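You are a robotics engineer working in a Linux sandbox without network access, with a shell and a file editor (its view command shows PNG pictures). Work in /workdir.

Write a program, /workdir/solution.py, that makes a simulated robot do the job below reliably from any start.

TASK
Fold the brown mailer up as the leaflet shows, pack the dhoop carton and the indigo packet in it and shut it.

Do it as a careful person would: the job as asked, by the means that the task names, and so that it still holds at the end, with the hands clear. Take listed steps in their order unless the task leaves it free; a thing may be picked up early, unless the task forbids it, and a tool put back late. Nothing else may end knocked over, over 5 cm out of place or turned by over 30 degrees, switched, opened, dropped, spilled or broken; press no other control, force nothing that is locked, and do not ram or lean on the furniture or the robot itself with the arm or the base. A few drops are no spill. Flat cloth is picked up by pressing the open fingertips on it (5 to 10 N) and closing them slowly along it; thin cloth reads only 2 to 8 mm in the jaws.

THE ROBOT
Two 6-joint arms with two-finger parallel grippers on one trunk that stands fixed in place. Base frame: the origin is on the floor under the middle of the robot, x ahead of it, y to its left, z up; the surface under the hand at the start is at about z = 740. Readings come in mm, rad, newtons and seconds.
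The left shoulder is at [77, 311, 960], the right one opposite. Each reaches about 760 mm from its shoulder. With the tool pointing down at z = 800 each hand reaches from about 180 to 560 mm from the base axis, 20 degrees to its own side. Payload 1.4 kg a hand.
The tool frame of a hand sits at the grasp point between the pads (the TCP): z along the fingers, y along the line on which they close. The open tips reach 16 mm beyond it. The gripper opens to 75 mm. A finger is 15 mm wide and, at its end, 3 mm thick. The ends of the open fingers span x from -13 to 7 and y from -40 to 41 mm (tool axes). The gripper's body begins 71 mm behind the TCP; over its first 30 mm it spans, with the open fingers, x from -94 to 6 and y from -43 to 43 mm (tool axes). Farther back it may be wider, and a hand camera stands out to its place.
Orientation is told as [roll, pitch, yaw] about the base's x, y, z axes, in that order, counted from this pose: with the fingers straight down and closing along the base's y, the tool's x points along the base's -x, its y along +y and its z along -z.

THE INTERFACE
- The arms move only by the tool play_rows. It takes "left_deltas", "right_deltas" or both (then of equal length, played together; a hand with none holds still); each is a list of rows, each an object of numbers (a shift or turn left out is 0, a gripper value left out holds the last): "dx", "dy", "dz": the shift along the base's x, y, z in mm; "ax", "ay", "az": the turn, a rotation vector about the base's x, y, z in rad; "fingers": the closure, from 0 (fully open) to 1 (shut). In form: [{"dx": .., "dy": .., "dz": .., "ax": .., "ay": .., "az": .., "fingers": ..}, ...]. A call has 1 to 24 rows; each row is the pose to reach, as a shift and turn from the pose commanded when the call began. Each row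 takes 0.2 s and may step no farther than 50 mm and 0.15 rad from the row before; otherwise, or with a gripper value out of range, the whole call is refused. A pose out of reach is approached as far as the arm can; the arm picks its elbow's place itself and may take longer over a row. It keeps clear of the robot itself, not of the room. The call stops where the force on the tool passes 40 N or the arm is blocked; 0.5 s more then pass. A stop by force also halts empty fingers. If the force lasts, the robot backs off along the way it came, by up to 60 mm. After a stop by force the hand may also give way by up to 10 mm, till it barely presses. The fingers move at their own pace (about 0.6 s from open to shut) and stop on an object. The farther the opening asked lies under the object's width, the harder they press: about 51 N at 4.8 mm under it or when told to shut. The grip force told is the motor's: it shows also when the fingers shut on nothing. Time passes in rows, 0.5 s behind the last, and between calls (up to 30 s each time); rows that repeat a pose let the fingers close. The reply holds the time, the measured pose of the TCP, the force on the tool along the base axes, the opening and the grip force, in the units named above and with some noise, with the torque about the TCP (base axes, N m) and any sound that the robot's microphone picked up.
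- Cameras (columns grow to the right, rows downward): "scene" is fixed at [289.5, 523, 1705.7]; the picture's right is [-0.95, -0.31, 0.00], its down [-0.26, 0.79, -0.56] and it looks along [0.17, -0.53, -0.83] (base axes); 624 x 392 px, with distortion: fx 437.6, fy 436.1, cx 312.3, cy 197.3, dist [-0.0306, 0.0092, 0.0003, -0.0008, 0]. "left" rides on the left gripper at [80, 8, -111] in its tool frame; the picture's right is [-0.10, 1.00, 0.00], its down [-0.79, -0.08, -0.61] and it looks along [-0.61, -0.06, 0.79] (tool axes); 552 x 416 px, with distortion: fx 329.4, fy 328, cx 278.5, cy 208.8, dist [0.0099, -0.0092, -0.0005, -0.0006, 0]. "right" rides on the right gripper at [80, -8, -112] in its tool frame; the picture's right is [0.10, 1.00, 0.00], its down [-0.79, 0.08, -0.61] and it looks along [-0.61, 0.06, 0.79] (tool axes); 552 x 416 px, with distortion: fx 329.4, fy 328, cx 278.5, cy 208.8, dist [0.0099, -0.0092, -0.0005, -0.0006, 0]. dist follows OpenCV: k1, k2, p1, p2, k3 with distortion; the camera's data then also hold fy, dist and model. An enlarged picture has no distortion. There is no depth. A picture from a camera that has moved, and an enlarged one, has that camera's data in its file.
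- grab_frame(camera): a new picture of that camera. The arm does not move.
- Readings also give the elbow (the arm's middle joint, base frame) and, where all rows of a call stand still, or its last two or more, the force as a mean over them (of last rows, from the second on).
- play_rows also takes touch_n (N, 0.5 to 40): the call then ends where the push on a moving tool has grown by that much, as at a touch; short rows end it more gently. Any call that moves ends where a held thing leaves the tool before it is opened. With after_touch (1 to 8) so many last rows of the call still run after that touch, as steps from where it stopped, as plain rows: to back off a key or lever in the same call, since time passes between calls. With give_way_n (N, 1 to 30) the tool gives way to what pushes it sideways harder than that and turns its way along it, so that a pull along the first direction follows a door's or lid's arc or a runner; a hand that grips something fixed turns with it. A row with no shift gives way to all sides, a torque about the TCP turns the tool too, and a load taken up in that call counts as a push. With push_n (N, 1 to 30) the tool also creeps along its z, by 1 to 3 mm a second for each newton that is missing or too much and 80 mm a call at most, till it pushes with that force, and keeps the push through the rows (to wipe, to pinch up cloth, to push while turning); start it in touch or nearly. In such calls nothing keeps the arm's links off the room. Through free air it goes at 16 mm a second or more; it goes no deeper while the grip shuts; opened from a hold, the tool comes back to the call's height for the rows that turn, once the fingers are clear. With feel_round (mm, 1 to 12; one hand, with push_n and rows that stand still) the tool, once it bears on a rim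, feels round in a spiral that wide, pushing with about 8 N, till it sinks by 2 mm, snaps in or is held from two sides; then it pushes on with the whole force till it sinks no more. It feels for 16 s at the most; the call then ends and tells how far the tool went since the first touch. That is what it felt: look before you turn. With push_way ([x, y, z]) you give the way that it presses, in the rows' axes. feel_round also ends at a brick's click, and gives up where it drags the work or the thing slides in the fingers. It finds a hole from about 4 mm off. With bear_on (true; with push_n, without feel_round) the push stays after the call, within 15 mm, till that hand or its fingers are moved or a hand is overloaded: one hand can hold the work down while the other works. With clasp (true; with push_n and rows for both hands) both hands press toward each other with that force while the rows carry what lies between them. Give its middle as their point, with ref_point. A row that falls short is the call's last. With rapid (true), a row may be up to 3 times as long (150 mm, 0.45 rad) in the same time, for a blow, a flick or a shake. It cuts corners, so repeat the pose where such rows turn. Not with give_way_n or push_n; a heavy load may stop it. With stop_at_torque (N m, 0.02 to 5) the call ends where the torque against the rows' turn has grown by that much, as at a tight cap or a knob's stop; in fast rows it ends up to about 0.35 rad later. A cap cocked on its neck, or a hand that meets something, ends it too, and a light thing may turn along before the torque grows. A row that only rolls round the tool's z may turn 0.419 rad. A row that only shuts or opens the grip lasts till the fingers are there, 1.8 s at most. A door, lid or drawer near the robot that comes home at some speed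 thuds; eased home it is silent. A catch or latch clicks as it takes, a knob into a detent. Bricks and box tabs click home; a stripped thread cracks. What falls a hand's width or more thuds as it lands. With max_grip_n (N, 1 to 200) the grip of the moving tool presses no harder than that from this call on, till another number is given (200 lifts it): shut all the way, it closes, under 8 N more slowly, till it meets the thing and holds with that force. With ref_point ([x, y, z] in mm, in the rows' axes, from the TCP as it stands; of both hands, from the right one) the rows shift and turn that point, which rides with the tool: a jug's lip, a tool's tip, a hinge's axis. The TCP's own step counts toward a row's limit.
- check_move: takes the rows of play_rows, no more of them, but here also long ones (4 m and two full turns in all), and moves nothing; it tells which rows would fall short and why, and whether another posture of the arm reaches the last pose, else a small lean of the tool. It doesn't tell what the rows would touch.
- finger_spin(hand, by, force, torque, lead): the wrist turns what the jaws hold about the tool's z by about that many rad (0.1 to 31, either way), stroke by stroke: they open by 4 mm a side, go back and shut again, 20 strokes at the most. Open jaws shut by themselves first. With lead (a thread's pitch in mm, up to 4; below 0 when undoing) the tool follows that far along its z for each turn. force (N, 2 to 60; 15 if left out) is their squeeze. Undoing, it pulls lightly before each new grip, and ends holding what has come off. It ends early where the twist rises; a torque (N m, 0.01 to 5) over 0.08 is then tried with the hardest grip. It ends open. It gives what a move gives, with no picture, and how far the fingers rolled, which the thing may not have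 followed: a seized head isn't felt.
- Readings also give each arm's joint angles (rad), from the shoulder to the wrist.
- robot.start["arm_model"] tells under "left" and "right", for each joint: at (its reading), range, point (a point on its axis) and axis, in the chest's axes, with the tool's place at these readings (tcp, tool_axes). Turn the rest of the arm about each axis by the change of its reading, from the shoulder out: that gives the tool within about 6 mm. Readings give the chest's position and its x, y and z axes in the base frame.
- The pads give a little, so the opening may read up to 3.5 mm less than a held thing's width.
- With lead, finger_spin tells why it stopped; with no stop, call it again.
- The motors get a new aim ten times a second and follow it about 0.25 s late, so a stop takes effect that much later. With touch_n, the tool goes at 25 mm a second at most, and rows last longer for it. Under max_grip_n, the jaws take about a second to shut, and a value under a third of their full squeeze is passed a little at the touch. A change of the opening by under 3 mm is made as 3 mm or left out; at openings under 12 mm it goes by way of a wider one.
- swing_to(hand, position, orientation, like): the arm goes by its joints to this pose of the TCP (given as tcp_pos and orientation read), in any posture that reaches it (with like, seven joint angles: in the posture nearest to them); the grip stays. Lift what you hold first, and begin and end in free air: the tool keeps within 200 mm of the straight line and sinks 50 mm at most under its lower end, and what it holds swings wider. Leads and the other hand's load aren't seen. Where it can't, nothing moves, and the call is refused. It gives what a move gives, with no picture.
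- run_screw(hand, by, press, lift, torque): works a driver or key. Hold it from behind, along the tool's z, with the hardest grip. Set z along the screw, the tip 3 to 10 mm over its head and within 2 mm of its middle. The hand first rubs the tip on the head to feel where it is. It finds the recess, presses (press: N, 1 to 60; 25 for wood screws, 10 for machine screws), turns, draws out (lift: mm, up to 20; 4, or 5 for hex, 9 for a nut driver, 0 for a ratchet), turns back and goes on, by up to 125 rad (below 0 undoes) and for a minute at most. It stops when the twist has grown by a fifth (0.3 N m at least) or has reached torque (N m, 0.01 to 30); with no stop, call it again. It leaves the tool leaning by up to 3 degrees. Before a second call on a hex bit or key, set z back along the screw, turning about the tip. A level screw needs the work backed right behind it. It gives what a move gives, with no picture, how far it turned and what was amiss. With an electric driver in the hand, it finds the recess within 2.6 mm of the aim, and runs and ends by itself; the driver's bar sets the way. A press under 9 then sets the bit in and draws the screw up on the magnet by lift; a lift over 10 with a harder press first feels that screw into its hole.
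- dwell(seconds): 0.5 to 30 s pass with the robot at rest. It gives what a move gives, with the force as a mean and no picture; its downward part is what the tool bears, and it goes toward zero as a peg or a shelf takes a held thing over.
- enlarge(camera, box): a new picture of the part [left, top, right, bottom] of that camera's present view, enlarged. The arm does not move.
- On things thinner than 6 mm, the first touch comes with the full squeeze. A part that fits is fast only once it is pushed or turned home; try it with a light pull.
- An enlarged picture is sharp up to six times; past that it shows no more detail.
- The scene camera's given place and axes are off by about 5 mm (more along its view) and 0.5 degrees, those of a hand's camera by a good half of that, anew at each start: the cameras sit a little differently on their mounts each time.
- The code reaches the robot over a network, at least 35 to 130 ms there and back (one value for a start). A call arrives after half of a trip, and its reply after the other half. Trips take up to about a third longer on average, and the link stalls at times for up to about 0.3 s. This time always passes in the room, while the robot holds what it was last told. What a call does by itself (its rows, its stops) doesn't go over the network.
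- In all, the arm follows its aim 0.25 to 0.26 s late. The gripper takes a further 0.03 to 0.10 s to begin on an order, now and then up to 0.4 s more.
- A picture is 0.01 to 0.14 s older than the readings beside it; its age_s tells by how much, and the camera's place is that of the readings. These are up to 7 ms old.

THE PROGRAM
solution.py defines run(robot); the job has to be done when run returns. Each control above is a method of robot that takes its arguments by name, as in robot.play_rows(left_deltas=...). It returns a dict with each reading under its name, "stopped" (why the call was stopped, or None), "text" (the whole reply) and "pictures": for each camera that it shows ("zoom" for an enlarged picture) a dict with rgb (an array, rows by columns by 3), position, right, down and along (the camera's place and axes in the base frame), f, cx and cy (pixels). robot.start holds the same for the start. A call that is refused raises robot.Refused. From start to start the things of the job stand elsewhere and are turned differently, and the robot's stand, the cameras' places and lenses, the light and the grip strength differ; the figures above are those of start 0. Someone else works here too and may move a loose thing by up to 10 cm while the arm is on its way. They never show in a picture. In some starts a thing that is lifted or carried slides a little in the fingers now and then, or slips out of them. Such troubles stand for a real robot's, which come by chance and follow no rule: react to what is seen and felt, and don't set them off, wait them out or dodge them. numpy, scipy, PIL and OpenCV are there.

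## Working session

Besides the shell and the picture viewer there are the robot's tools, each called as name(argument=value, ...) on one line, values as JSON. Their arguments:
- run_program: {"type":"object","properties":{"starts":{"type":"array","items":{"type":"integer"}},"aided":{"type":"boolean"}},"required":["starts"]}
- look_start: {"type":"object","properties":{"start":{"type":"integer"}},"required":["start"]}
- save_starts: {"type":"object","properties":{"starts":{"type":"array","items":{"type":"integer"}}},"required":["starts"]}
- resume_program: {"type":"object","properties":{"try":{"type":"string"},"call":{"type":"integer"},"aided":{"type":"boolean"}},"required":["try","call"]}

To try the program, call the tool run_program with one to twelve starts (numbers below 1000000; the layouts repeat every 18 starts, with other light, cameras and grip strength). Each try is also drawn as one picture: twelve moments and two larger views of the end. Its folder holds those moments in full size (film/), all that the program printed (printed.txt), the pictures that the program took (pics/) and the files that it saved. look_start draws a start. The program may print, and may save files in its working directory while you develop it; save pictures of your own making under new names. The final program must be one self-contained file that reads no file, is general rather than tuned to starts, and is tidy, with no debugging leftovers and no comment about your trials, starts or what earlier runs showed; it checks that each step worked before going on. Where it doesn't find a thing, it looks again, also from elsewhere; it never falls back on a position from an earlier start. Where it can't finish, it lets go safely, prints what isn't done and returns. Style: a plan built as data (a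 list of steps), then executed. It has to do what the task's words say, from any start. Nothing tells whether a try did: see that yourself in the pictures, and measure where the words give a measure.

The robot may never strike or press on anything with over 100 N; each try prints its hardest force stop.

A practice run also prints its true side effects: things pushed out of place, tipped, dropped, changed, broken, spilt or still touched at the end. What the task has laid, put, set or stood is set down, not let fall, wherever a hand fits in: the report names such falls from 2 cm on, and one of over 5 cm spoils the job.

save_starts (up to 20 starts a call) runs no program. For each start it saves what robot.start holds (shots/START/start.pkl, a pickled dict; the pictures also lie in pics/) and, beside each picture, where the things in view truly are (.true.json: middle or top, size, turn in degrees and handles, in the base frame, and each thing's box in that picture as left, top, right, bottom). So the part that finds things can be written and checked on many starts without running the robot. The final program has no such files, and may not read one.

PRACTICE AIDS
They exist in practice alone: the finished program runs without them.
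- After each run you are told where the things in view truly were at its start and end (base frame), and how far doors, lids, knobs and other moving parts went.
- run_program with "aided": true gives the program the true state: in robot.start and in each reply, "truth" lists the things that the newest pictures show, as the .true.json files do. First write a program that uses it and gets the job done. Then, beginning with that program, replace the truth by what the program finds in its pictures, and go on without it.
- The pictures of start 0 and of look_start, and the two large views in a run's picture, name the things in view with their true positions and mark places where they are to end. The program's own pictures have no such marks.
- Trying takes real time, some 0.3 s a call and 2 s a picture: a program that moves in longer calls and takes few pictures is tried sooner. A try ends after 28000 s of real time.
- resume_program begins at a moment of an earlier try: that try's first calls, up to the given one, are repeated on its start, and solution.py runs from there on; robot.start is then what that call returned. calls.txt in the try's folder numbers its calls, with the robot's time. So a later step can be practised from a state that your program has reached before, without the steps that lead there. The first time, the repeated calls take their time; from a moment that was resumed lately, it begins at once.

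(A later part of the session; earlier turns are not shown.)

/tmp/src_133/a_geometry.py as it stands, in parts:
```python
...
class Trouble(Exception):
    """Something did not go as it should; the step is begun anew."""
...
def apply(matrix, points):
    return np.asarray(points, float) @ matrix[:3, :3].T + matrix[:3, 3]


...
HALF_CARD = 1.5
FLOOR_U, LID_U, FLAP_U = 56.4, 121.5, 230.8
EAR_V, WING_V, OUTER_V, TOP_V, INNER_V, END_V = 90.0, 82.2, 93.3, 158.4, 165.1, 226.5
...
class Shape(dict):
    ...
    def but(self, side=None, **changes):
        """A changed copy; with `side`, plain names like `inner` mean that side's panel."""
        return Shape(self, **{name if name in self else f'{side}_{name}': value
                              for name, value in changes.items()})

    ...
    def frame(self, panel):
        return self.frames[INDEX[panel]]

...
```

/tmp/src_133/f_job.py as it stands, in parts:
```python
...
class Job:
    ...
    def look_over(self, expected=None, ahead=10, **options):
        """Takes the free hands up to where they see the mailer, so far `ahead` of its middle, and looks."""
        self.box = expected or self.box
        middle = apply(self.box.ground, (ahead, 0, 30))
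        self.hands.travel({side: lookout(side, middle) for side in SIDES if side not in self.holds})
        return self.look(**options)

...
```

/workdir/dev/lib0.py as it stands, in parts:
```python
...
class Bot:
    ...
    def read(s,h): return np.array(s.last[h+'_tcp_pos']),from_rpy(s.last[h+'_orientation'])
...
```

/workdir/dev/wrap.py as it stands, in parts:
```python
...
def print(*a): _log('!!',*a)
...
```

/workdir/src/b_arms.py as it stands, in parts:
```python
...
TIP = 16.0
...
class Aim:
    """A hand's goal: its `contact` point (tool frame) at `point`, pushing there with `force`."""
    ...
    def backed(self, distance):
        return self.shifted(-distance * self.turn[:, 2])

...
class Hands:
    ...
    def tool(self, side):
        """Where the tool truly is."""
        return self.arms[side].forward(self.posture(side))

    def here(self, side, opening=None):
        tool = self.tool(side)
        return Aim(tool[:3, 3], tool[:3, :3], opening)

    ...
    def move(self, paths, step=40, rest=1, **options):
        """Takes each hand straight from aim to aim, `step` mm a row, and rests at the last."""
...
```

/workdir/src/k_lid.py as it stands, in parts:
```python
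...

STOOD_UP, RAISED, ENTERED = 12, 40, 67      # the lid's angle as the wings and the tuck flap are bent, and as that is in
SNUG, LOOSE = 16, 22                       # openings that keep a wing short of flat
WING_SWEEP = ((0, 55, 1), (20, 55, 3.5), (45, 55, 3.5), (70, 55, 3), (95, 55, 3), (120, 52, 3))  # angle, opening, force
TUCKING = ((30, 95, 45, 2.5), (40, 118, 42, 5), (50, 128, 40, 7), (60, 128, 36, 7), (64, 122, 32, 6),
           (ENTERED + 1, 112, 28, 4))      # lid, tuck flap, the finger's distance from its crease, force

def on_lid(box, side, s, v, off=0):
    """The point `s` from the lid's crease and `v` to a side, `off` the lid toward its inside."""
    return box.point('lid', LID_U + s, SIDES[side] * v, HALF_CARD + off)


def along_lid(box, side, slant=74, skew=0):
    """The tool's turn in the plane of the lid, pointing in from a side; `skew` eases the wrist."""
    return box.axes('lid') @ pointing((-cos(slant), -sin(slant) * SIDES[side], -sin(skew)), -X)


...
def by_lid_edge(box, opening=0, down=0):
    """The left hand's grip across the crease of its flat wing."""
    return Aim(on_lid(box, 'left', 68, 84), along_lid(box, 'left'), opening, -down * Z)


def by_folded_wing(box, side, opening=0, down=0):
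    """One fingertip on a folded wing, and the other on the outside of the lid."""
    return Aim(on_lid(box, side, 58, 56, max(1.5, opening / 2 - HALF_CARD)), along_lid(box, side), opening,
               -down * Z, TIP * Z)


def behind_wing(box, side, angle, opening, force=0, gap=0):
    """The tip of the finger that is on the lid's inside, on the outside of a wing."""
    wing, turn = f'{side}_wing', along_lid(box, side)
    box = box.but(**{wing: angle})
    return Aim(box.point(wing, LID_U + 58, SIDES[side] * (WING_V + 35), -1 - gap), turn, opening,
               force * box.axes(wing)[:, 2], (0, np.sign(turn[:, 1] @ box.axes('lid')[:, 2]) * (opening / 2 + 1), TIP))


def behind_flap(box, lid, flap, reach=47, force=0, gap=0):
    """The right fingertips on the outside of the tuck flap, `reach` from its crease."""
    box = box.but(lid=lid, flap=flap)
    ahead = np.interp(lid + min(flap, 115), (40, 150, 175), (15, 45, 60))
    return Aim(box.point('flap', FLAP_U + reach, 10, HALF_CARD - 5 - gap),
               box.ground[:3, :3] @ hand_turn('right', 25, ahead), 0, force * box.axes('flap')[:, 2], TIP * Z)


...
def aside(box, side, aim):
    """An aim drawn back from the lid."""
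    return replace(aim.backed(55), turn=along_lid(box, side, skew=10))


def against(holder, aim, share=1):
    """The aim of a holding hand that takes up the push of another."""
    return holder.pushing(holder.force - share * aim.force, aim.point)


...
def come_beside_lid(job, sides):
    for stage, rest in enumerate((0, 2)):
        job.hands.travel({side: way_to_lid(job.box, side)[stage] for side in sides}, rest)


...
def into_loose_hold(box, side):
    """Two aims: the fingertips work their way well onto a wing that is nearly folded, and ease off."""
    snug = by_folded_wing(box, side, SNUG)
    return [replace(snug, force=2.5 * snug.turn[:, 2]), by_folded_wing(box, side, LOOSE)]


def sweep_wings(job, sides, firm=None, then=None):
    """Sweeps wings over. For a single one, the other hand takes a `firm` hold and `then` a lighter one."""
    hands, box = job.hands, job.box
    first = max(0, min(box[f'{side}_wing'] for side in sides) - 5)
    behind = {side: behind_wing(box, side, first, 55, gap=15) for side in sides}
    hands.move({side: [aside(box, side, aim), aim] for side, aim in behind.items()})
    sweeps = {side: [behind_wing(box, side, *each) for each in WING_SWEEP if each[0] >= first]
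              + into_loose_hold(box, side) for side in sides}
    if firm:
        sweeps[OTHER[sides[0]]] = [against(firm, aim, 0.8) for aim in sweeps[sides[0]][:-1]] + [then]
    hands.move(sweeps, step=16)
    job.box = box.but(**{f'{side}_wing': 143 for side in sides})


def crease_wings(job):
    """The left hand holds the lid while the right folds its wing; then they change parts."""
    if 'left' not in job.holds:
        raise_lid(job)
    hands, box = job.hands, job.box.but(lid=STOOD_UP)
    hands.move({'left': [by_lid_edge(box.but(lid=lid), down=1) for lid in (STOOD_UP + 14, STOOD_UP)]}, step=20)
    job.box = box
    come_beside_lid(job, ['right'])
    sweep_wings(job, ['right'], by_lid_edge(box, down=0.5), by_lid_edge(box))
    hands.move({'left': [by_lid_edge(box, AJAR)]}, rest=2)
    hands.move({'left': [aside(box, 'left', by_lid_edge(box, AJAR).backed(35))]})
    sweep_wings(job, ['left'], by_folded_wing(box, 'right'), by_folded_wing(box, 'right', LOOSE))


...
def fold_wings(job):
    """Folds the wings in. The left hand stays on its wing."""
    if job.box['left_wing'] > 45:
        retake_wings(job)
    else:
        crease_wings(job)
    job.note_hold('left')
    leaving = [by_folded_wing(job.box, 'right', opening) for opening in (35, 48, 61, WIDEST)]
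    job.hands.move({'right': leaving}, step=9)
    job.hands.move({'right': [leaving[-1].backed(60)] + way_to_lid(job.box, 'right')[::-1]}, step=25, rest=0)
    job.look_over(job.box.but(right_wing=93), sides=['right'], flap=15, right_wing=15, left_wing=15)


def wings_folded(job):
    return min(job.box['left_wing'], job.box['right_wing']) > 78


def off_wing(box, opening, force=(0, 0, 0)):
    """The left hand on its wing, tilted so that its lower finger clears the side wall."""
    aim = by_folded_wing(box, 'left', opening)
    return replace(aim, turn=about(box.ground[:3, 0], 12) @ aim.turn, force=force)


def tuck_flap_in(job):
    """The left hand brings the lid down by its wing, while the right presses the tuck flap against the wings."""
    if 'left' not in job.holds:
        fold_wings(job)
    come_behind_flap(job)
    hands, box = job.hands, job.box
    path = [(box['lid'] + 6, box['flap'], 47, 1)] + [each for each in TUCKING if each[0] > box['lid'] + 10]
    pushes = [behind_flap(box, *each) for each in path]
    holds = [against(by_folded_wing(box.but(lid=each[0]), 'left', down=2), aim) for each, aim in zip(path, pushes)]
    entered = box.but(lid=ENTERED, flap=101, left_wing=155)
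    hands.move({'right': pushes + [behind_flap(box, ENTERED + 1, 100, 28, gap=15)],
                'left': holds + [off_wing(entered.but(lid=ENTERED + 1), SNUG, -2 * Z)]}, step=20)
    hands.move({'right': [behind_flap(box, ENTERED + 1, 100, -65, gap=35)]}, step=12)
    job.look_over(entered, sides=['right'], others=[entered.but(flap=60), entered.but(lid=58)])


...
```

```bash
cd /workdir && for s in 174 175 176 177 178 179 180 182 183 184 185; do echo "-- $s"; awk '/look [0-9]* fold_wings /{p=1} p' runs/143_start$s/log.txt | grep "look" | sed -E 's/ (l|r)(t|i|o|fe|be)=[^ ]*//g; s/ F=[^ ]*//; s/ B=(89|90|91)( |$)/ /; s/ p-?0 r-?0//' | cut -c1-150; done; sed -n 260,400p src/b_arms.py; cat src/f_job.py
```

```text
-- 174
 look 415 fold_wings q0.58 n189 err[0.6 2.2 -0.0] 436,-9,-0 y-1.7 B=91(+3) L=13(-3) T=53(+5) lw=139(+3) rw=94
 look 421 shut_lid/tuck_flap_in q0.82 n141 err[0.9 1.2 0.2] 437,-16,-0 y1.3 B=91(+3) L=70(-5) T=104(-7) lw=141(+14) rw=94
 look 436 shut_lid q0.75 n420 err[4.9 0.4 -0.1] 434,-16,-0 y0.7 B=91(+6) L=91(-8) T=88(+12) lw=96(-4) rw=94
-- 175
 look 405 fold_wings q0.66 n246 err[1.8 1.4 0.4] 441,0,0 y-2.9 B=91(+3) L=12(-3) T=51 lw=144 rw=94
 look 411 shut_lid/tuck_flap_in q0.88 n201 err[1.2 -0.2 0.1] 441,-2,-0 y0.6 L=69(-3) T=104(-6) lw=148(+7) rw=94
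 look 426 shut_lid q0.84 n498 err[2.4 1.2 0.2] 437,-4,-0 y-0.0 L=91 T=88 lw=96 rw=94
-- 176
 look 401 fold_wings q0.64 n212 err[1.5 1.0 0.8] 442,11,-0 y-2.2 B=91(+3) L=12(-3) T=49 lw=150(-7) rw=94
 look 407 shut_lid/tuck_flap_in q0.89 n203 err[2.4 -0.2 -0.2] 444,14,-0 y11.5 L=70 T=104(-11) lw=158(-3) rw=94
 look 422 shut_lid q0.83 n490 err[2.1 1.0 0.4] 442,13,-0 y11.0 L=91 T=88(-3) lw=97(-3) rw=94(+5)
-- 177
 look 381 fold_wings q0.71 n245 err[1.9 1.9 0.7] 441,-1,-0 y-3.3 L=12 T=51 lw=143 rw=94
 look 387 shut_lid/tuck_flap_in q0.90 n207 err[2.0 0.8 0.0] 445,-2,-0 y1.7 L=68 T=104(-8) lw=148(+7) rw=94(+3)
 look 405 shut_lid q0.82 n441 err[2.7 -0.3 0.3] 442,-3,-0 y1.3 L=91(-5) T=88(+12) lw=96(+3) rw=94(+7)
-- 178
 look 439 fold_wings q0.67 n258 err[1.7 1.6 0.6] 441,0,-0 y-0.7 L=12 T=49 lw=143 rw=93
 look 446 shut_lid/tuck_flap_in q0.86 n204 err[3.0 0.4 0.5] 441,-2,-0 y5.2 L=66(-3) T=105(-10) lw=154 rw=93
 look 461 shut_lid q0.84 n513 err[2.5 -0.3 0.5] 439,-2,-0 y5.2 L=91 T=88(+12) lw=96 rw=93(+8)
-- 179
 look 401 fold_wings q0.70 n269 err[1.5 -0.4 0.2] 441,-3,0 y-2.4 B=91(+3) L=12(-3) T=51(+3) lw=145 rw=94
 look 408 shut_lid/tuck_flap_in q0.86 n210 err[1.6 -2.4 -0.2] 441,-7,-0 y1.5 L=68(-3) T=104(-6) lw=148(+7) rw=94(+6)
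 look 423 shut_lid q0.85 n409 err[2.2 -2.3 0.2] 439,-7,-0 y1.1 L=91(-6) T=88(+12) lw=96 rw=93(+4)
-- 180
 look 430 fold_wings q0.64 n219 err[2.9 2.5 -0.1] 442,-7,0 y-2.9 L=12 T=53(+4) lw=133(+10) rw=92
 look 437 shut_lid/tuck_flap_in q0.84 n169 err[3.6 0.6 -0.2] 458,-16,-0 y14.6 L=68(-3) T=104(-15) lw=130(+25) rw=92(+5)
 look 452 shut_lid q0.83 n390 err[2.4 -0.6 -0.2] 458,-16,-0 y14.5 L=91(-5) T=88(+10) lw=95 rw=92(+6)
-- 182
 look 485 fold_wings q0.76 n261 err[3.2 2.6 0.4] 449,3,-0 y-2.2 L=12 T=52 lw=147(-4) rw=94
 look 491 shut_lid/tuck_flap_in q0.88 n197 err[4.8 1.3 0.1] 455,4,-0 y2.9 L=68(-3) T=104(-9) lw=153 rw=94
 look 506 shut_lid q0.82 n470 err[1.7 -0.7 0.2] 454,6,-0 y3.3 L=91(-4) lw=97(-5) rw=94(+5)
-- 183
 look 382 fold_wings q0.73 n258 err[0.2 1.4 0.8] 435,-13,-0 y-1.4 L=12 T=54(+3) lw=130 rw=94
 look 388 shut_lid/tuck_flap_in q0.90 n186 err[1.2 -0.3 0.6] 434,-26,-0 y1.8 B=91(+3) L=70(-4) T=104(-6) lw=136(+20) rw=94(+8)
 look 403 shut_lid q0.84 n431 err[2.2 -1.5 0.5] 433,-26,-0 y1.8 L=91(-5) T=88(+12) lw=96 rw=94
-- 184
 look 404 fold_wings q0.74 n242 err[3.1 1.2 0.4] 440,-5,0 y-2.4 L=12 T=51(+3) lw=139(+4) rw=93
 look 411 shut_lid/tuck_flap_in q0.87 n169 err[2.3 -0.1 0.0] 444,-12,-0 y3.6 L=68(-3) T=104(-7) lw=148(+8) rw=93
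 look 426 shut_lid q0.82 n516 err[1.9 0.4 -0.1] 439,-14,-0 y2.9 L=91 lw=96 rw=93(+10)
-- 185
 look 400 fold_wings q0.73 n277 err[1.8 2.2 0.2] 443,-0,0 y-2.3 L=12 T=53 lw=140(+3) rw=93
 look 407 shut_lid/tuck_flap_in q0.83 n199 err[-0.1 0.7 -0.0] 454,-5,-0 y14.0 L=72 T=103(-11) lw=146(+9) rw=93
 look 422 shut_lid q0.88 n423 err[1.6 1.0 0.1] 452,-6,-0 y13.4 L=91 T=88(+11) lw=96 rw=93(+6)
            arm, posture = self.arms[side], self.posture(side)
            stations[side] = []
            for aim in aims:
                source = arm.forward(posture)
                twist = difference(aim.pose, source)
                for share in np.linspace(0, 1, 2 + int(np.linalg.norm(twist[3:]) / 0.3))[1:]:
                    posture, _ = arm.inverse(nudged(source, twist * share), posture)
                stations[side].append((arm.command(posture, aim), aim.opening))
        self.play(stations, step, rest, **options)

    def insist(self, side, aim, axes=(1, 1, 1), within=2):
        """Aims on by what the hand still misses along some axes, to get through a resistance of unknown size."""
        for _ in range(4):
            miss = difference(aim.pose, self.tool(side)) * (*axes, 0, 0, 0)
            if np.linalg.norm(miss) > within:
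                self.play({side: [(nudged(self.commanded[side], miss), None)]}, 4, 2)

    def travel(self, aims, rest=2):
        """Takes each hand to one aim through free air, joint by joint."""
        stations = {}
        for side, aim in aims.items():
            arm = self.arms[side]
            way = np.linspace(self.posture(side), arm.posture_for(aim)[0], 5)[1:]
            stations[side] = [(arm.command(posture, aim), aim.opening) for posture in way]
        self.play(stations, 45, rest)
        for side in sorted(self.unsure & set(aims)):
            self.restate(side, stations[side][-1][0])

    def restate(self, side, goal):
        """Rows count from the commanded pose, which is known only roughly after a stop. So it is given anew."""
        angles = Rotation.from_matrix(goal[:3, :3] @ DOWN).as_euler('xyz')
        with suppress(self.robot.Refused):
            self.take(self.robot.swing_to(hand=side, position=goal[:3, 3].tolist(), orientation=angles.tolist(),
                                          like=self.readings[f'{side}_joint angles']))
            self.commanded[side] = goal
            self.unsure.remove(side)

    def play(self, stations, step, rest, **options):
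        """Takes the hands through commanded poses, each with an opening, in as many calls as it takes."""
        for _ in range(25):
            rows = {side: path + path[-1:] * rest for side, path in self.rows_through(stations, step).items()}
            done = self.play_once({side: path[:24] for side, path in rows.items()}, options)
            stations, step, rest = {side: path[done:] for side, path in rows.items()}, 45, 0
            if not all(stations.values()):
                return
        raise Trouble('the hands do not get on')

    def rows_through(self, stations, step):
        rows = {side: [(self.commanded[side], None)] for side in stations}
        for goals in zip(*stations.values()):
            twists = [difference(goal, rows[side][-1][0]) for side, (goal, _) in zip(stations, goals)]
            count = 1 + int(max(max(np.linalg.norm(t[:3]) / step, np.linalg.norm(t[3:]) / 0.13) for t in twists))
            for side, twist, (_, opening) in zip(stations, twists, goals):
                source = rows[side][-1][0]
                rows[side] += [(nudged(source, twist * (k + 1) / count), opening) for k in range(count)]
        return {side: path[1:] for side, path in rows.items()}

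    def play_once(self, rows, options):
        """Makes one call and keeps track of the commanded poses. Returns the number of rows that are done with."""
        leads = {side: difference(self.commanded[side], self.read_pose(side)) for side in rows}
        deltas = {f'{side}_deltas': [self.row(side, *goal) for goal in path] for side, path in rows.items()}
        reply = self.take(self.robot.play_rows(**deltas, **options))
        if reply['stopped']:
            self.commanded = {side: self.read_pose(side) for side in SIDES}
            self.unsure = set(SIDES)
            if 'left the tool' not in reply['stopped']:
                raise Trouble(reply['stopped'])
            return int(re.search(r'row (\d+)', reply['stopped'])[1]) - 1
        short = re.findall(r'(left|right) hand out of reach.*?row (\d+)(.*?)short by ([\d.]+) mm and ([\d.]+)',
                           reply['text'])
        done = int(short[0][1]) if short else max(map(len, rows.values()))
        before = self.commanded | {side: path[done - 2][0] for side, path in rows.items() if done > 1}
        self.commanded |= {side: path[done - 1][0] for side, path in rows.items()}
        for side, _, reason, distance, angle in short:
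            self.unsure.add(side)
            if 'would meet' in reason:      # the arm has stopped on its way
                back = difference(before[side], self.commanded[side])
                length = np.linalg.norm(back[:3]) + 100 * np.linalg.norm(back[3:]) + 1e-6
                share = min(1, (float(distance) + 100 * float(angle)) / length)
                self.commanded[side] = nudged(self.commanded[side], back * share)
            else:
                self.commanded[side] = nudged(self.read_pose(side), leads.get(side, np.zeros(6)))
        for side, _, _, distance, _ in short:
            if float(distance) > 20:
                raise Trouble(f'the {side} hand could not get to its aim')
        return done

    def row(self, side, goal, opening):
        row = dict(zip(('dx', 'dy', 'dz', 'ax', 'ay', 'az'), difference(goal, self.commanded[side]).tolist()))
        if opening is not None:
            row['fingers'] = float(np.clip(1 - opening / WIDEST, 0, 1))
        return row


# ---------------------------------------------------------------------------------------------------
# What the steps share
# ---------------------------------------------------------------------------------------------------

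CAMERA_DOUBT = (1, 1, 1, 0.004, 0.004, 0.004)
AJAR = 36          # the opening with which a panel is met and left
FLAP_REST, FLAP_HELD = 34, 66


def over(box, point, turn, opening=None, force=(0, 0, 0), contact=(0, 0, 0)):
    """An aim that is given in the mailer's level frame."""
    axes = box.ground[:3, :3]
    return Aim(apply(box.ground, point), axes @ turn, opening, axes @ force, contact)


def by_faces(box, panel, spot, along, across, opening=0, down=0):
    """The aim that has a panel between the pads. The spot and the directions are those on the flat blank."""
    return Aim(box.point(panel, *spot), box.axes(panel) @ pointing((*along, 0), (*across, 0)), opening, -down * Z)


def by_side_flap(box, side, angle, opening=0, down=0, tilt=5):
    """The aim that has a side's inner wall between the pads, folded by `angle` from the outer wall."""
    sign = SIDES[side]
    return by_faces(box.but(side, top=0, inner=angle), f'{side}_inner', (0, sign * (INNER_V + 42)),
                    (sin(tilt), -sign * cos(tilt)), (-1, 0), opening, down)


def way_to_flap(box, side, tilt):
    """Five aims: steep open jaws come in along a side flap, then shut as they lift it."""
    angle, flap = box[f'{side}_top'] + box[f'{side}_inner'], f'{side}_inner'
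    meeting = replace(by_side_flap(box, side, 58, AJAR + 2, tilt=tilt),
                      point=by_side_flap(box, side, max(36, angle + 3)).point)
    outside = meeting.point + 50 * SIDES[side] * box.axes(flap)[:, 1]
    return [replace(meeting, point=outside + 25 * box.axes('floor')[:, 2]), replace(meeting, point=outside), meeting,
            by_side_flap(box, side, 58, tilt=tilt), by_side_flap(box, side, FLAP_HELD, down=2, tilt=tilt)]


class Eyes:
    """Turns the hand cameras' pictures into views."""

    def __init__(self, robot, hands):
        self.robot, self.hands = robot, hands
        self.told = {side: np.linalg.inv(arm.tool) @ camera_pose(robot.start['pictures'][side])
                     for side, arm in hands.arms.items()}
        self.mounts = dict(self.told)

    def view(self, side):
        picture = self.robot.grab_frame(camera=side)['pictures'][side]
        arm = self.hands.arms[side]
        posture = arm.posture_read(camera_pose(picture) @ np.linalg.inv(self.told[side]), self.hands.joints(side))
        view = View(picture, arm.forward(posture) @ self.mounts[side],
                    self.hands.parts(side)[:-3] + self.hands.parts(OTHER[side]))
        view.joints = posture - arm.offsets
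        return view


class Job:
    """What is known about the things, and the acts that several steps use."""

    def __init__(self, robot):
        self.hands = Hands(robot)
        self.eyes = Eyes(robot, self.hands)
        self.mishaps = Trouble, robot.Refused, ValueError      # the last from a fit that breaks down
        self.box = Shape.flat(x=400)
        self.room = None     # the least and the greatest x of the blank as found: so much of the table is free
        self.lane = None     # the y at which the mailer is folded
        self.holds = {}      # for each hand that holds the mailer, its pose in the frame of the floor
        self.latched = set()
        self.items = {}      # where each item was seen last
        self.cleared = set()     # the items that were seen to be out of the way
        self.load = None     # the item that is being carried, with the hand and the grasp
        self.packed = []
        self.attempt = 0     # how often the present step has been tried before

    def look(self, expected=None, sides=SIDES, others=(), **doubts):
        """Fits the mailer to new pictures from where the hands are. `others` are further shapes that it may have."""
        expected = expected or self.box
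        views = [self.eyes.view(side) for side in sides]
        doubts = dict(x=10, y=10, yaw=4) | {name: 8 for name in CREASES if expected[name]} | doubts
        fits = [self.fit(views, shape, shape, doubts) for shape in (expected, *others)]
        if all(fit.quality < 0.6 for fit in fits):
            doubts |= dict(x=100, y=100, yaw=30)
            fits.append(self.fit(views, scan_table(views, expected, 120), expected, doubts))
        fit = max(fits, key=lambda each: each.quality)
        if fit.quality < 0.4:
            raise Trouble('the mailer is not to be made out')
        self.box = fit.shape
        return fit

    @staticmethod
    def fit(views, start, expected, doubts):
        shape, _ = search_shape(views, start, expected, doubts, (16, 8, 4, 2))
        return fit_edges([copy(view) for view in views], shape, expected, doubts, CAMERA_DOUBT)

    def look_over(self, expected=None, ahead=10, **options):
        """Takes the free hands up to where they see the mailer, so far `ahead` of its middle, and looks."""
        self.box = expected or self.box
        middle = apply(self.box.ground, (ahead, 0, 30))
        self.hands.travel({side: lookout(side, middle) for side in SIDES if side not in self.holds})
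        return self.look(**options)

    def held(self, box, side, down=0):
        """The aim of a holding hand that has the mailer's floor where `box` has it."""
        tool = box.frame('floor') @ self.holds[side]
        return Aim(tool[:3, 3], tool[:3, :3], 0, -down * Z)

    def note_hold(self, side):
        self.holds[side] = np.linalg.inv(self.box.frame('floor')) @ self.hands.tool(side)

    def hold_flaps(self, sides, tilt=None):
        """Grips side flaps by their faces, which holds the whole mailer."""
        box, ways = self.box, {}
        for side in [side for side in sides if side not in self.holds]:
            tilts = [tilt] if tilt else (5, -10, 20, -20, 30, -30, 40)
            way = partial(way_to_flap, box, side)
            ways[side] = way(self.hands.arms[side].easiest(tilts, way))
        if not ways:
            return
        self.hands.travel({side: way[0] for side, way in ways.items()})
        self.hands.move({side: way[1:3] for side, way in ways.items()}, step=16)
        self.hands.move({side: way[3:] for side, way in ways.items()}, step=8, rest=3)
        self.hands.check_grip(ways)
        for side, way in ways.items():
            self.holds[side] = np.linalg.inv(box.frame('floor')) @ way[-1].pose
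            self.box = self.box.but(side, top=0, inner=FLAP_HELD)

    def let_flaps_go(self, sides):
        ways = {}
        for side in [side for side in sides if side in self.holds]:
            tilt = np.degrees(np.arcsin(self.holds.pop(side)[0, 2]))
            self.box = self.box.but(side, inner=FLAP_REST)
            ways[side] = way_to_flap(self.box, side, tilt)[::-1]
        if ways:
            self.hands.move({side: way[2:3] for side, way in ways.items()}, step=8)
            self.hands.move({side: way[3:] for side, way in ways.items()}, step=25, rest=0)

    def carry(self, shapes, down=0, step=40):
        """Takes the mailer through the given places with the hands that hold it."""
        openings = {side: self.hands.opening(side) for side in self.holds}
        self.hands.move({side: [self.held(box, side, down) for box in shapes] for side in self.holds}, step)
        for side, opening in openings.items():
            self.hands.check_grip([side], opening / 2, opening + 3)
        self.box = shapes[-1]
```

```bash
cd /workdir && cat dev/ed.py && sed -n 1,80p src/a_geometry.py | grep -n "WING_V\|LID_U\|FLAP_U\|HALF_CARD" ; grep -n "wing" src/a_geometry.py; python3 - <<'E'
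import sys; sys.path.insert(0,'dev')
s=open('src/k_lid.py').read()
def sub(a,b):
    global s
    assert s.count(a)==1,(a,s.count(a))
    s=s.replace(a,b)
sub('''def by_folded_wing(box, side, opening=0, down=0):
    """One fingertip on a folded wing, and the other on the outside of the lid."""
    return Aim(on_lid(box, side, 58, 56, max(1.5, opening / 2 - HALF_CARD)), along_lid(box, side), opening,
               -down * Z, TIP * Z)
''','''def by_folded_wing(box, side, opening=0, down=0, depth=31):
    """One fingertip on a folded wing, `depth` from its crease, and the other on the outside of the lid."""
    tips = on_lid(box, side, 58, WING_V - depth, max(1.5, opening / 2 - HALF_CARD))
    return Aim(tips, along_lid(box, side), opening, -down * Z, TIP * Z)
''')
open('/tmp/k_try.py','w').write(s)
E
python3 - <<'E'
exec(open('/workdir/src/a_geometry.py').read())
print(WING_V,LID_U,FLAP_U,HALF_CARD)
E
```

```text
def sub(p,a,b):
    s=open(p).read(); assert a in s,(p,a); open(p,'w').write(s.replace(a,b))
def between(p,a,b,new):
    s=open(p).read(); i=s.index(a); j=s.index(b,i+1) if b else len(s); open(p,'w').write(s[:i]+new+s[j:])
68:def swing(turn, centre):
121:    wing = [(123.5, WING_V), (125, 91), (129, 101), (135.5, 110), (144, 118.5), (155, 127.5),
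127:                ('wing', 'lid', wing),
166:        frames = [self.ground @ pose(about(X, self['roll']), self['z'] * Z) @ swing(about(Y, self['pitch']), pivot)]
170:            frames.append(frames[INDEX[panel.parent]] @ swing(turn, vec(*panel.crease, HALF_CARD)))
82.2 121.5 230.8 1.5
```

```bash
cd /workdir && cat dev/wrap.py; cat dev/x3.py
```

```text
# ======================= development wrapper =======================
import sys as _sys, types as _types, pickle as _pickle, io as _io, os as _os, time as _time, traceback as _tb, base64 as _b64, zlib as _zlib
_m=_types.ModuleType('sol'); _m.__dict__.update(globals()); _sys.modules['sol']=_m
for _c in list(globals().values()):
    if isinstance(_c,type) and _c.__module__==Trouble.__module__ and _c is not Trouble: _c.__module__='sol'
_NAME={'front':'front wall','back':'back wall','lid':'lid','flap':'tuck flap'}; _SH={'front':'F','back':'B','lid':'L','flap':'T'}
for _s in SIDES:
    for _k,_n,_h in(('front_ear','front ear','fe'),('back_ear','back ear','be'),('wing','lid wing','w'),('outer','outer wall','o'),('top','wall top','t'),('inner','inner wall','i')):
        _NAME[f'{_s}_{_k}']=f'{_s} {_n}'; _SH[f'{_s}_{_k}']=_s[0]+_h
def _log(*a):
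    open('log.txt','a').write(' '.join(str(np.round(x,1).tolist()) if isinstance(x,(np.ndarray,float,np.floating)) else str(x) for x in a)+'\n')
def _where():
    f=[x for x in _tb.extract_stack() if x.filename==_tb.extract_stack()[-1].filename and not x.name.startswith(('_','<')) and x.name not in('g','play','move','travel','run','carry_out','look','look_over','set_jaws')]
    return '/'.join(x.name for x in f[-2:])
def print(*a): _log('!!',*a)
_REPLAY=_pickle.loads(_zlib.decompress(_b64.b64decode(REPLAY))) if REPLAY else []
def _record(r,kind,value):
    if not r.dry: _pickle.dump((r.calls,kind,value),open('events.pkl','ab'))
def _replayed(r,kind):
    r.calls,k,value=_REPLAY.pop(0); assert k==kind,(r.calls,k,kind); _record(r,k,value)
    if not _REPLAY: _log('-- live after call',r.calls)
    return value
class _Proxy:
    def __init__(s,r): s.r=r; s.start=r.start; s.Refused=r.Refused; s.calls=0; s.fresh={}; s.shape=None; s.dry=type(r).__name__=='Fake'
    def __getattr__(s,k):
        f=getattr(s.r,k)
        def g(**kw):
            if _REPLAY: return _replayed(s,k)
            s.calls+=1; r=f(**kw)
            if k!='grab_frame': _record(s,k,{a:b for a,b in r.items() if a not in('pictures','truth','arm_model')})
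            if k=='grab_frame':
                for t in r.get('truth',[]): s.fresh[t['name'].replace('brown mailer ','').strip('{}')]=t
            else:
                s.fresh={}
                extra=[l for l in r['text'].split('\n') if not l.startswith(('clock','left_','right_','chest','left joints','right joints','stops so far'))]
                if extra and k!='dwell': _log('  >>',s.calls,_where(),' | '.join(extra)[:260])
            return r
        return g
def _true_shape(T,guess):
    H={n:T[k] for n,k in _NAME.items() if k in T}
    if not H: return None
    g=Shape(guess,**{n:t['now'] for n,t in H.items()}); free=PLACE+[n for n in CREASES if n not in H]; free.remove('pitch')
    def make(x): return g.but(pitch=x[0],**dict(zip(free,x[1:])))
    def err(x):
        s=make(x); e=[(x[1:][5:]-[g[n] for n in free[5:]])*.02,[x[3]*.1]]
        for n,t in H.items():
            p=PANELS[n]; ax=s.axes(n)@(p.outward[1],-p.outward[0],0); o=np.array(p.outline); u=(o[0,0]+o[-1,0])/2 if p.crease[0]==0 else p.crease[0]
            d=s.point(n,u,p.crease[1])-t['pivot']; a=np.array(t['axis']); a=a*np.sign(a@ax)
            if 'ear' in n or 'wing' in n: d=d-ax*(d@ax)
            e+=[d,(ax-a)*100]
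        return np.concatenate(e)
    return make(least_squares(err,[g['pitch']+.01]+[g[n] for n in free]).x),set(H)
def _text(s,seen=None,ref=None):
    t='%.0f,%.0f,%.0f y%.1f p%.0f r%.0f '%tuple(s[n] for n in PLACE)
    return t+' '.join('%s=%.0f'%(_SH[n],s[n])+('(%+.0f)'%(ref[n]-s[n]) if ref and abs(ref[n]-s[n])>2.5 else '') for n in CREASES if (abs(s[n])>1.5 or ref and abs(ref[n])>2.5) and (seen is None or n in seen))
def _truth(job,guess):
    r=job.hands.robot; t=_true_shape(r.fresh,Shape(r.shape or guess,**{n:guess[n] for n in PLACE}))
    if t: r.shape=t[0]
    return t
def _spy(job,tag=''):
    r=job.hands.robot
    if r.dry or _REPLAY or not OPT.get('spy'): return
    r.grab_frame(camera='scene'); t=_truth(job,job.box)
    if t:
        s=t[0]; tabs=[f'{h[0]}tab v%.1f z%.1f o%.1f t%.1f'%(*np.abs(apply(np.linalg.inv(s.frame('floor'))@s.frame(h+'_inner'),(0,SIDES[h]*(INNER_V+65.8),1.5))[1:]),s[h+'_outer'],s[h+'_top']) for h in SIDES if s[h+'_inner']+s[h+'_top']>140 and h not in job.latched]
        _log('   spy',tag,*(['F%.1f B%.1f z%.0f r%.0f'%(s['front'],s['back'],s['z'],s['roll'])]+tabs if tabs and OPT.get('tabs') else [_text(*t)]))
_views=[]; _view0=Eyes.view
def _view(s,side):
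    if _REPLAY: return None
    v=_view0(s,side); _views.append((s.robot.calls,side,v.camera.copy(),[p.astype('f4') for p in s.hands.parts(side)[:-3]+s.hands.parts(OTHER[side])])); return v
_look0=Job.look
def _look(job,*a,**k):
    r=job.hands.robot
    if _REPLAY:
        box,fit=_replayed(r,'look'); job.box=Shape(box)
        if isinstance(fit,str): raise Trouble(fit)
        return fit
    try: fit=_look1(job,*a,**k)
    except Trouble as e: _record(r,'look',(dict(job.box),str(e))); raise
    _record(r,'look',(dict(job.box),fit and _types.SimpleNamespace(quality=fit.quality,seen=fit.seen))); return fit
def _look1(job,expected=None,*a,**k):
    r=job.hands.robot; expected=expected or job.box; _views.clear(); t0=_time.time(); fit=bad=None
    try: fit=_look0(job,expected,*a,**k)
    except Trouble as e: bad=e
    t=_truth(job,job.box); q='q%.2f n%d'%(fit.quality,fit.seen.sum()) if fit else 'FAILED'
    if t: d=np.linalg.inv(t[0].ground)@job.box.ground; _log(' look',r.calls,_where(),q,'err[%.1f %.1f %.1f]'%(d[0,3],d[1,3],job.box['yaw']-t[0]['yaw']),_text(*t,job.box))
    else: _log(' look',r.calls,_where(),q,'est',_text(job.box))
    _pickle.dump(dict(views=list(_views),expected=dict(expected),doubts={a:b for a,b in k.items() if a!='others'},where=_where(),got=dict(job.box),truth=t and dict(t[0]),seen=t and t[1],things=r.fresh,holds=list(job.holds)),open('look%04d.pkl'%r.calls,'wb'))
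    if t and OPT.get('truth') and (bad or OPT['truth']>1 or np.hypot(*d[:2,3])>12): _log('  (truth used)'); job.box=Shape(job.box,**{n:t[0][n] for n in['x','y','yaw',*t[1]]}); return fit
    if bad: raise bad
    return fit
_find0=find_in_view
def find_in_view(view,item,near):
    if _REPLAY: return _replayed(_RB[0],'item')
    P=_find0(view,item,near); r=_RB[0]; _record(r,'item',P); t=r.fresh.get(item.name); s='none'
    if P is not None: s='%.0f,%.0f y%.0f'%(*P[:2,3],np.degrees(np.arctan2(P[1,0],P[0,0])))
    if t: s+=' true %s y%s t%s'%(t['centre'],t.get('yaw'),t.get('tilt'))
    _log(' item',r.calls,_where(),item.name[:5],s); _pickle.dump(dict(view=_views[-1],item=item.name,got=P,truth=t),open('item%04d.pkl'%r.calls,'wb')); return P
_RB=[]; _share0=share_inside
def share_inside(view,item,box):
    r=_RB[0]
    if _REPLAY: return _replayed(r,'share')
    x=1 if r.dry else _share0(view,item,box); _record(r,'share',x); t=r.fresh.get(item.name); _log(' inside',r.calls,item.name[:5],'%.2f'%x,t and 'true %s y%s t%s'%(apply(np.linalg.inv(box.ground),t['centre']).round(),t.get('yaw'),t.get('tilt'))); return x
_play0=Hands.play
def _play(s,stations,*a,**k):
    _play0(s,stations,*a,**k)
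    if OPT.get('spy',0)>1 and OPT.get('in','') in _where(): _spy(s.robot.job)
    if OPT.get('moves') and not s.robot.dry and not _REPLAY and OPT.get('in','') in _where(): _log('    mv',s.robot.calls,_where(),*[x for h in stations for x in(h[0],apply(np.linalg.inv(s.robot.job.box.ground)@s.tool(h),(0,0,TIP)).round().astype(int),'e',(s.read_pose(h)-s.commanded[h])[:3,3].round().astype(int),'F',np.round(s.readings[h+'_ft_force']).astype(int),'w%.1f g%.0f'%(s.opening(h),s.readings[h+'_grip_force']))])
_wait0=Hands.wait
def _wait(s,sec): _wait0(s,sec); _spy(s.robot.job,'wait')
Eyes.view,Job.look,Hands.play,Hands.wait=_view,_look,_play,_wait
_solve0=solve_calibration; Arm.base=np.eye(4)
def solve_calibration(*a):
    r=_solve0(*a); _log(' cal',len(r[3]),r[3],{h:np.degrees(o.offsets).round(1).tolist() for h,o in r[0].items()},_text(r[2])); return r
Item.__hash__=lambda s:hash(s.name); Item.__eq__=lambda a,b:a.name==b.name
class _Pk(_pickle.Pickler):
    def persistent_id(s,o): return 'robot' if isinstance(o,_Proxy) else None
_marks={}; _carry0=carry_out; _Job0=Job; _run0=run
class _Stop(BaseException): pass
def carry_out(job,step):
    r=job.hands.robot; r.job=job
    if STATE and not _marks and (OPT.get('at') or STATE['name']) not in step.name: return True
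    f=_io.BytesIO(); job.hands.readings={k:v for k,v in job.hands.readings.items() if k not in('pictures','truth','arm_model')}; mh=job.__dict__.pop('mishaps'); _Pk(f).dump((job,r.shape)); job.mishaps=mh
    _marks[step.name]=dict(name=step.name,calls=r.calls,job=f.getvalue()); _pickle.dump(_marks,open('state.pkl','wb'))
    if OPT.get('stop') and OPT['stop'] in step.name: raise _Stop
    _log('==',step.name,'call',r.calls,'t=%.0f'%job.hands.readings['clock'],'real %.0f'%(_time.time()-_T0))
    if r.dry: r.r.step=step.name; r.r.job=job
    return _carry0(job,step)
def Job(robot):
    if not STATE: return _Job0(robot)
    u=_pickle.Unpickler(_io.BytesIO(STATE['job'])); u.persistent_load=lambda p:robot; job,robot.shape=u.load(); robot.calls=STATE['calls']
    job.__dict__={'cleared':set(),'items':{},'packed':[],'load':None,**job.__dict__,'mishaps':(Trouble,robot.Refused)}
    _it={i.name:i for i in(DHOOP,INDIGO)}; job.items={_it[k.name]:v for k,v in job.items.items()}; job.packed=[_it[k.name] for k in job.packed]
    if robot.dry: robot.r.place(job)
    return job
def run(robot):
    global _T0; _T0=_time.time()
    _RB[:]=[_Proxy(robot)]
    try: _run0(_RB[0])
    except _Stop: _log('stopped')
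    except Exception as e: _log('CRASH',repr(e),' < '.join('%s:%d'%(x.name,x.lineno) for x in _tb.extract_tb(e.__traceback__)[::-1][:5])); _sys.stdout.write('CRASH')
    _log('end real %.0f'%(_time.time()-_T0))

_TUCK = TUCKING; _tuck0 = tuck_flap_in
def tuck_flap_in(job):
    global TUCKING
    TUCKING = _TUCK if job.attempt else tuple((l, min(t, 75), r, min(f, 2)) for l, t, r, f in _TUCK)
    _tuck0(job)
```

```bash
cd /workdir && python3 - <<'E'
import sys; sys.path.insert(0,'dev')
from ed import *
p='src/k_lid.py'
sub(p,'''def by_folded_wing(box, side, opening=0, down=0):
    """One fingertip on a folded wing, and the other on the outside of the lid."""
    return Aim(on_lid(box, side, 58, 56, max(1.5, opening / 2 - HALF_CARD)), along_lid(box, side), opening,
               -down * Z, TIP * Z)
''','''def by_folded_wing(box, side, opening=0, down=0, depth=33):
    """One fingertip on a folded wing, `depth` from its crease, and the other on the outside of the lid."""
    tips = on_lid(box, side, 58, WING_V - depth, max(1.5, opening / 2 - HALF_CARD))
    return Aim(tips, along_lid(box, side), opening, -down * Z, TIP * Z)
''')
sub(p,"FLAP_U + reach, 10, HALF_CARD","FLAP_U + reach, 30, HALF_CARD")
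sub(p,'''    behind = {side: behind_wing(box, side, first, 55, gap=15) for side in sides}
    hands.move({side: [aside(box, side, aim), aim] for side, aim in behind.items()})
    sweeps = {side: [behind_wing(box, side, *each) for each in WING_SWEEP if each[0] >= first]
              + into_loose_hold(box, side) for side in sides}
''','''    behind = {side: behind_wing(box, side, first, 55, gap=15) for side in sides}
    hands.move({side: [aside(box, side, aim), aim] for side, aim in behind.items()})
    sweeps = {side: [behind_wing(box, side, first, 55, gap=10)]
              + [behind_wing(box, side, *each) for each in WING_SWEEP if each[0] >= first]
              + into_loose_hold(box, side) for side in sides}
''')
sub(p,'''    job.look_over(job.box.but(right_wing=93), sides=['right'], flap=15, right_wing=15, left_wing=15)
''','''    job.look_over(job.box.but(right_wing=93), sides=['right'], flap=15, right_wing=15, left_wing=15)
    _, v, off = apply(np.linalg.inv(job.box.frame('lid')) @ job.hands.tool('left'), TIP * Z)
    if v > WING_V - 12 or abs(off - LOOSE / 2) > 14:
        job.box = job.box.but(left_wing=0)
        raise Trouble('the left hand is not on its wing')
''')
sub(p,'''    aim = by_folded_wing(box, 'left', opening)
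    return replace''','''    aim = by_folded_wing(box, 'left', opening, depth=26)
    return replace''')
sub(p,'''    holds = [against(by_folded_wing(box.but(lid=each[0]), 'left', down=2), aim) for each, aim in zip(path, pushes)]
''','''    holds = [against(by_folded_wing(box.but(lid=lid), 'left', down=2, depth=27), push)
             for (lid, *_), push in zip(path, pushes)]
''')
sub(p,'''STOOD_UP, RAISED, ENTERED = 12, 40, 67      # the lid's angle as the wings and the tuck flap are bent, and as that is in''',
'''STOOD_UP, RAISED, ENTERED = 12, 40, 67     # the lid's angle as the wings and the tuck flap are bent, and as that is in''')
E
./b "runs/143_start181:fold the wings@404" spy=2 in=wings moves=1; awk 'length>120' src/*.py
```

```text
resume runs/143_start181 404 fold the wings
```

```bash
cd /workdir && ./b "runs/143_start181:fold the wings" spy=2 in=wings moves=1
```

```text
resume runs/143_start181 379 fold the wings
```

resume_program(try="runs/143_start181", call=379, aided=true)

```text
start 181: the program ran to its end; ended at 821 s after 46 calls; force stops 0; side effects: none; picture: runs/144_start181/film.png
truly, at the start (base frame, mm): brown mailer middle [332.0, 98.0, 741.0], turned -103.0 degrees; dhoop carton middle [603.0, 239.0, 749.0], turned 90.0 degrees; brown mailer inside top [336.0, 97.0, 743.0], turned -103.0 degrees; indigo packet middle [561.0, -287.0, 751.0], turned -27.0 degrees; brown mailer left inner wall middle [377.0, 290.0, 741.0], turned to 0.0 degrees (shut 90.0, open 0.0); brown mailer left wall top middle [369.0, 256.0, 741.0], turned to 0.0 degrees (shut 90.0, open 0.0); brown mailer left front ear middle [273.0, 231.0, 741.0], turned to -0.0 degrees (shut 90.0, open 0.0); brown mailer left outer wall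 middle [361.0, 221.0, 741.0], turned to -0.0 degrees (shut 90.0, open 0.0); brown mailer right inner wall middle [286.0, -93.0, 741.0], turned to 0.0 degrees (shut 90.0, open 0.0); yellow t-shirt middle [444.0, -760.0, 742.0], its own corners (two of the hem, then the upper outer ends) [[239.0, -911.0, 742.0], [240.0, -610.0, 743.0], [546.0, -530.0, 743.0], [546.0, -991.0, 743.0]], the middle of its top edge [625.0, -760.0, 742.0], 100% lying open; brown mailer left back ear middle [444.0, 190.0, 741.0], turned to 0.0 degrees (shut 90.0, open 0.0)
truly, at the end (base frame, mm): brown mailer middle [448.0, 18.0, 741.0], turned -82.0 degrees; brown mailer left wall top middle [436.0, 108.0, 807.0], turned to 88.7 degrees (shut 90.0, open 0.0); brown mailer right wall top middle [461.0, -71.0, 807.0], turned to 88.7 degrees (shut 90.0, open 0.0); brown mailer left lid wing middle [439.0, 96.0, 780.0], turned to 98.5 degrees (shut 90.0, open 0.0); brown mailer right lid wing middle [461.0, -61.0, 780.0], turned to 94.1 degrees (shut 90.0, open 0.0); brown mailer left outer wall middle [435.0, 111.0, 774.0], turned to 89.6 degrees (shut 90.0, open 0.0); brown mailer left inner wall middle [436.0, 104.0, 775.0], turned to 90.6 degrees (shut 90.0, open 0.0); brown mailer right front ear middle [430.0, -75.0, 773.0], turned to 89.5 degrees (shut 90.0, open 0.0); brown mailer lid middle [449.0, 18.0, 804.0], turned to 91.3 degrees (shut 90.0, open 0.0); brown mailer left front ear middle [404.0, 103.0, 773.0], turned to 89.5 degrees (shut 90.0, open 0.0); brown mailer right inner wall middle [461.0, -67.0, 775.0], turned to 90.6 degrees (shut 90.0, open 0.0); brown mailer right outer wall middle [462.0, -74.0, 774.0], turned to 89.6 degrees (shut 90.0, open 0.0); brown mailer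 front wall middle [392.0, 10.0, 774.0], turned to 89.2 degrees (shut 90.0, open 0.0); brown mailer tuck flap middle [395.0, 11.0, 773.0], turned to 88.4 degrees (shut 90.0, open 0.0); brown mailer back wall middle [504.0, 26.0, 774.0], turned to 91.2 degrees (shut 90.0, open 0.0); mailer leaflet middle [777.0, 19.0, 873.0], turned -87.0 degrees
truly, parts that move: brown mailer left inner wall turns from 90 (shut) to 0 (open) degrees: 0 at the start, 0 to 111 on the way, 90.6 at the end; brown mailer left wall top turns from 90 (shut) to 0 (open) degrees: 0 at the start, 0 to 97.9 on the way, 88.7 at the end; brown mailer left front ear turns from 90 (shut) to 0 (open) degrees: -0 at the start, -6.7 to 145.2 on the way, 89.5 at the end; brown mailer left outer wall turns from 90 (shut) to 0 (open) degrees: -0 at the start, -5.3 to 90.5 on the way, 89.6 at the end; brown mailer right inner wall turns from 90 (shut) to 0 (open) degrees: 0 at the start, 0 to 110.9 on the way, 90.6 at the end; brown mailer left back ear turns from 90 (shut) to 0 (open) degrees: 0 at the start, -17 to 144.5 on the way, 89.5 at the end; brown mailer back wall turns from 90 (shut) to 0 (open) degrees: -0 at the start, -0 to 143.8 on the way, 91.2 at the end; brown mailer front wall turns from 90 (shut) to 0 (open) degrees: 0 at the start, -1.2 to 139.5 on the way, 89.2 at the end
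```

```bash
cd /workdir; ./rl3 0 500 runs/144_start181 40
```

```text
== fold the wings call 379 t=745 real 0
 444,-3,-0 y-2.3 L=15 T=47 | 381 l [35,66,131] F [-1,-1,1] w2.2 g53
 444,-2,0 y-2.3 L=15 T=47 | 383 r [11,-241,225] F [9,-2,2] w74.9 g0
 444,-2,-0 y-2.4 L=15 T=47 | 385 r [35,-193,146] F [2,-1,0] w59.8 g0
 443,-2,-0 y-2.4 L=15 T=47 | 387 r [83,-117,137] F [-2,0,1] w54.7 g0
 446,3,0 y-1.7 L=14 T=47 rw=144 | 389 r [31,-54,120] F [0,-2,1] w22.3 g0 l [38,70,132] F [-1,1,1] w2.2 g53
 446,4,0 y-2.3 L=13 T=47 rw=144 | 391 l [38,70,131] F [0,0,1] w36.2 g0
 446,5,-0 y-2.4 L=13 T=47 rw=144 | 393 l [31,155,150] F [0,0,-1] w36.2 g0
 446,5,0 y-2.8 L=13 T=47 rw=144 | 395 l [81,116,135] F [-4,-1,0] w55.3 g0
 444,9,-0 y-3.9 L=13 T=47 lw=154 rw=143 | 397 l [32,52,120] F [2,2,0] w22.1 g1 r [29,-51,118] F [1,-1,1] w22.1 g0
 444,9,-0 y-4.0 L=13 T=47 lw=154 rw=94 | 399 r [4,-50,111] F [1,0,0] w75.1 g0
 444,9,-0 y-3.5 L=12 T=47 lw=154 rw=94 | 401 r [13,-239,228] F [-7,1,-4] w59.9 g0
 444,9,-0 y-3.3 L=12 T=47 lw=153 rw=94 | 403 r [-28,-91,194] F [-1,0,0] w75.1 g0
 look 404 fold_wings q0.71 n226 err[1.3 -0.0 0.5] 444,9,-0 y-3.3 B=91(+3) L=12(-3) T=47 lw=153(-10) rw=94
== shut the lid call 404 t=774 real 75
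 look 410 shut_lid/tuck_flap_in q0.89 n242 err[-0.2 -1.0 -0.2] 449,19,-0 y8.2 L=70 T=104(-10) lw=159(-4) rw=94(+4)
 look 425 shut_lid q0.78 n417 err[2.4 -0.3 -0.1] 448,18,-0 y8.1 L=91 T=88 lw=98(-4) rw=94(+7)
end real 153
```

```bash
cd /workdir && python3 - <<'E'
import sys; sys.path.insert(0,'dev')
from ed import *
p='src/k_lid.py'
sub(p,'''    come_beside_lid(job, ['right'])
    sweep_wings(job, ['right'], by_lid_edge(box, down=0.5), by_lid_edge(box))
    hands.move''','''    come_beside_lid(job, ['right'])
    before = hands.here('left').point
    sweep_wings(job, ['right'], by_lid_edge(box, down=0.5), by_lid_edge(box))
    x, y, _ = hands.here('left').point - before
    job.box = box = job.box.but(x=box['x'] + x, y=box['y'] + y)
    hands.move''')
sub(p,'''           (ENTERED + 1, 112, 28, 4))      # lid''','''           (68, 112, 28, 4), (68, 104, 28, 0))    # lid''')
sub(p,'''    hands.move({'right': pushes + [behind_flap(box, ENTERED + 1, 100, 28, gap=15)],''','''    hands.move({'right': pushes + [behind_flap(box, ENTERED + 1, 100, 28, gap=15)],''')
E
sed -n 1,12p src/k_lid.py; cat > dev/x4.py <<'E'

_sweep0 = sweep_wings; _n = []
def sweep_wings(job, sides, firm=None, then=None):
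    if sides == ['left'] and not _n:
        _n.append(1); firm = replace(firm.backed(22), opening=30)
    _sweep0(job, sides, firm, then)
E
./b "runs/143_start181:fold the wings" spy=2 in=wings moves=1 +dev/x4.py
```

```text
# ---------------------------------------------------------------------------------------------------
# Steps: the lid. Only a wing that is pinched flat gives a firm hold on it. As its crease would then
# set past square, such a pinch lasts for three or four seconds; in between the wing is held loosely.
# ---------------------------------------------------------------------------------------------------

STOOD_UP, RAISED, ENTERED = 12, 40, 67     # the lid's angle as the wings and the tuck flap are bent, and as that is in
SNUG, LOOSE = 16, 22                       # openings that keep a wing short of flat
WING_SWEEP = ((0, 55, 1), (20, 55, 3.5), (45, 55, 3.5), (70, 55, 3), (95, 55, 3), (120, 52, 3))  # angle, opening, force
TUCKING = ((30, 95, 45, 2.5), (40, 118, 42, 5), (50, 128, 40, 7), (60, 128, 36, 7), (64, 122, 32, 6),
           (68, 112, 28, 4), (68, 104, 28, 0))    # lid, tuck flap, the finger's distance from its crease, force


resume runs/143_start181 379 fold the wings
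```

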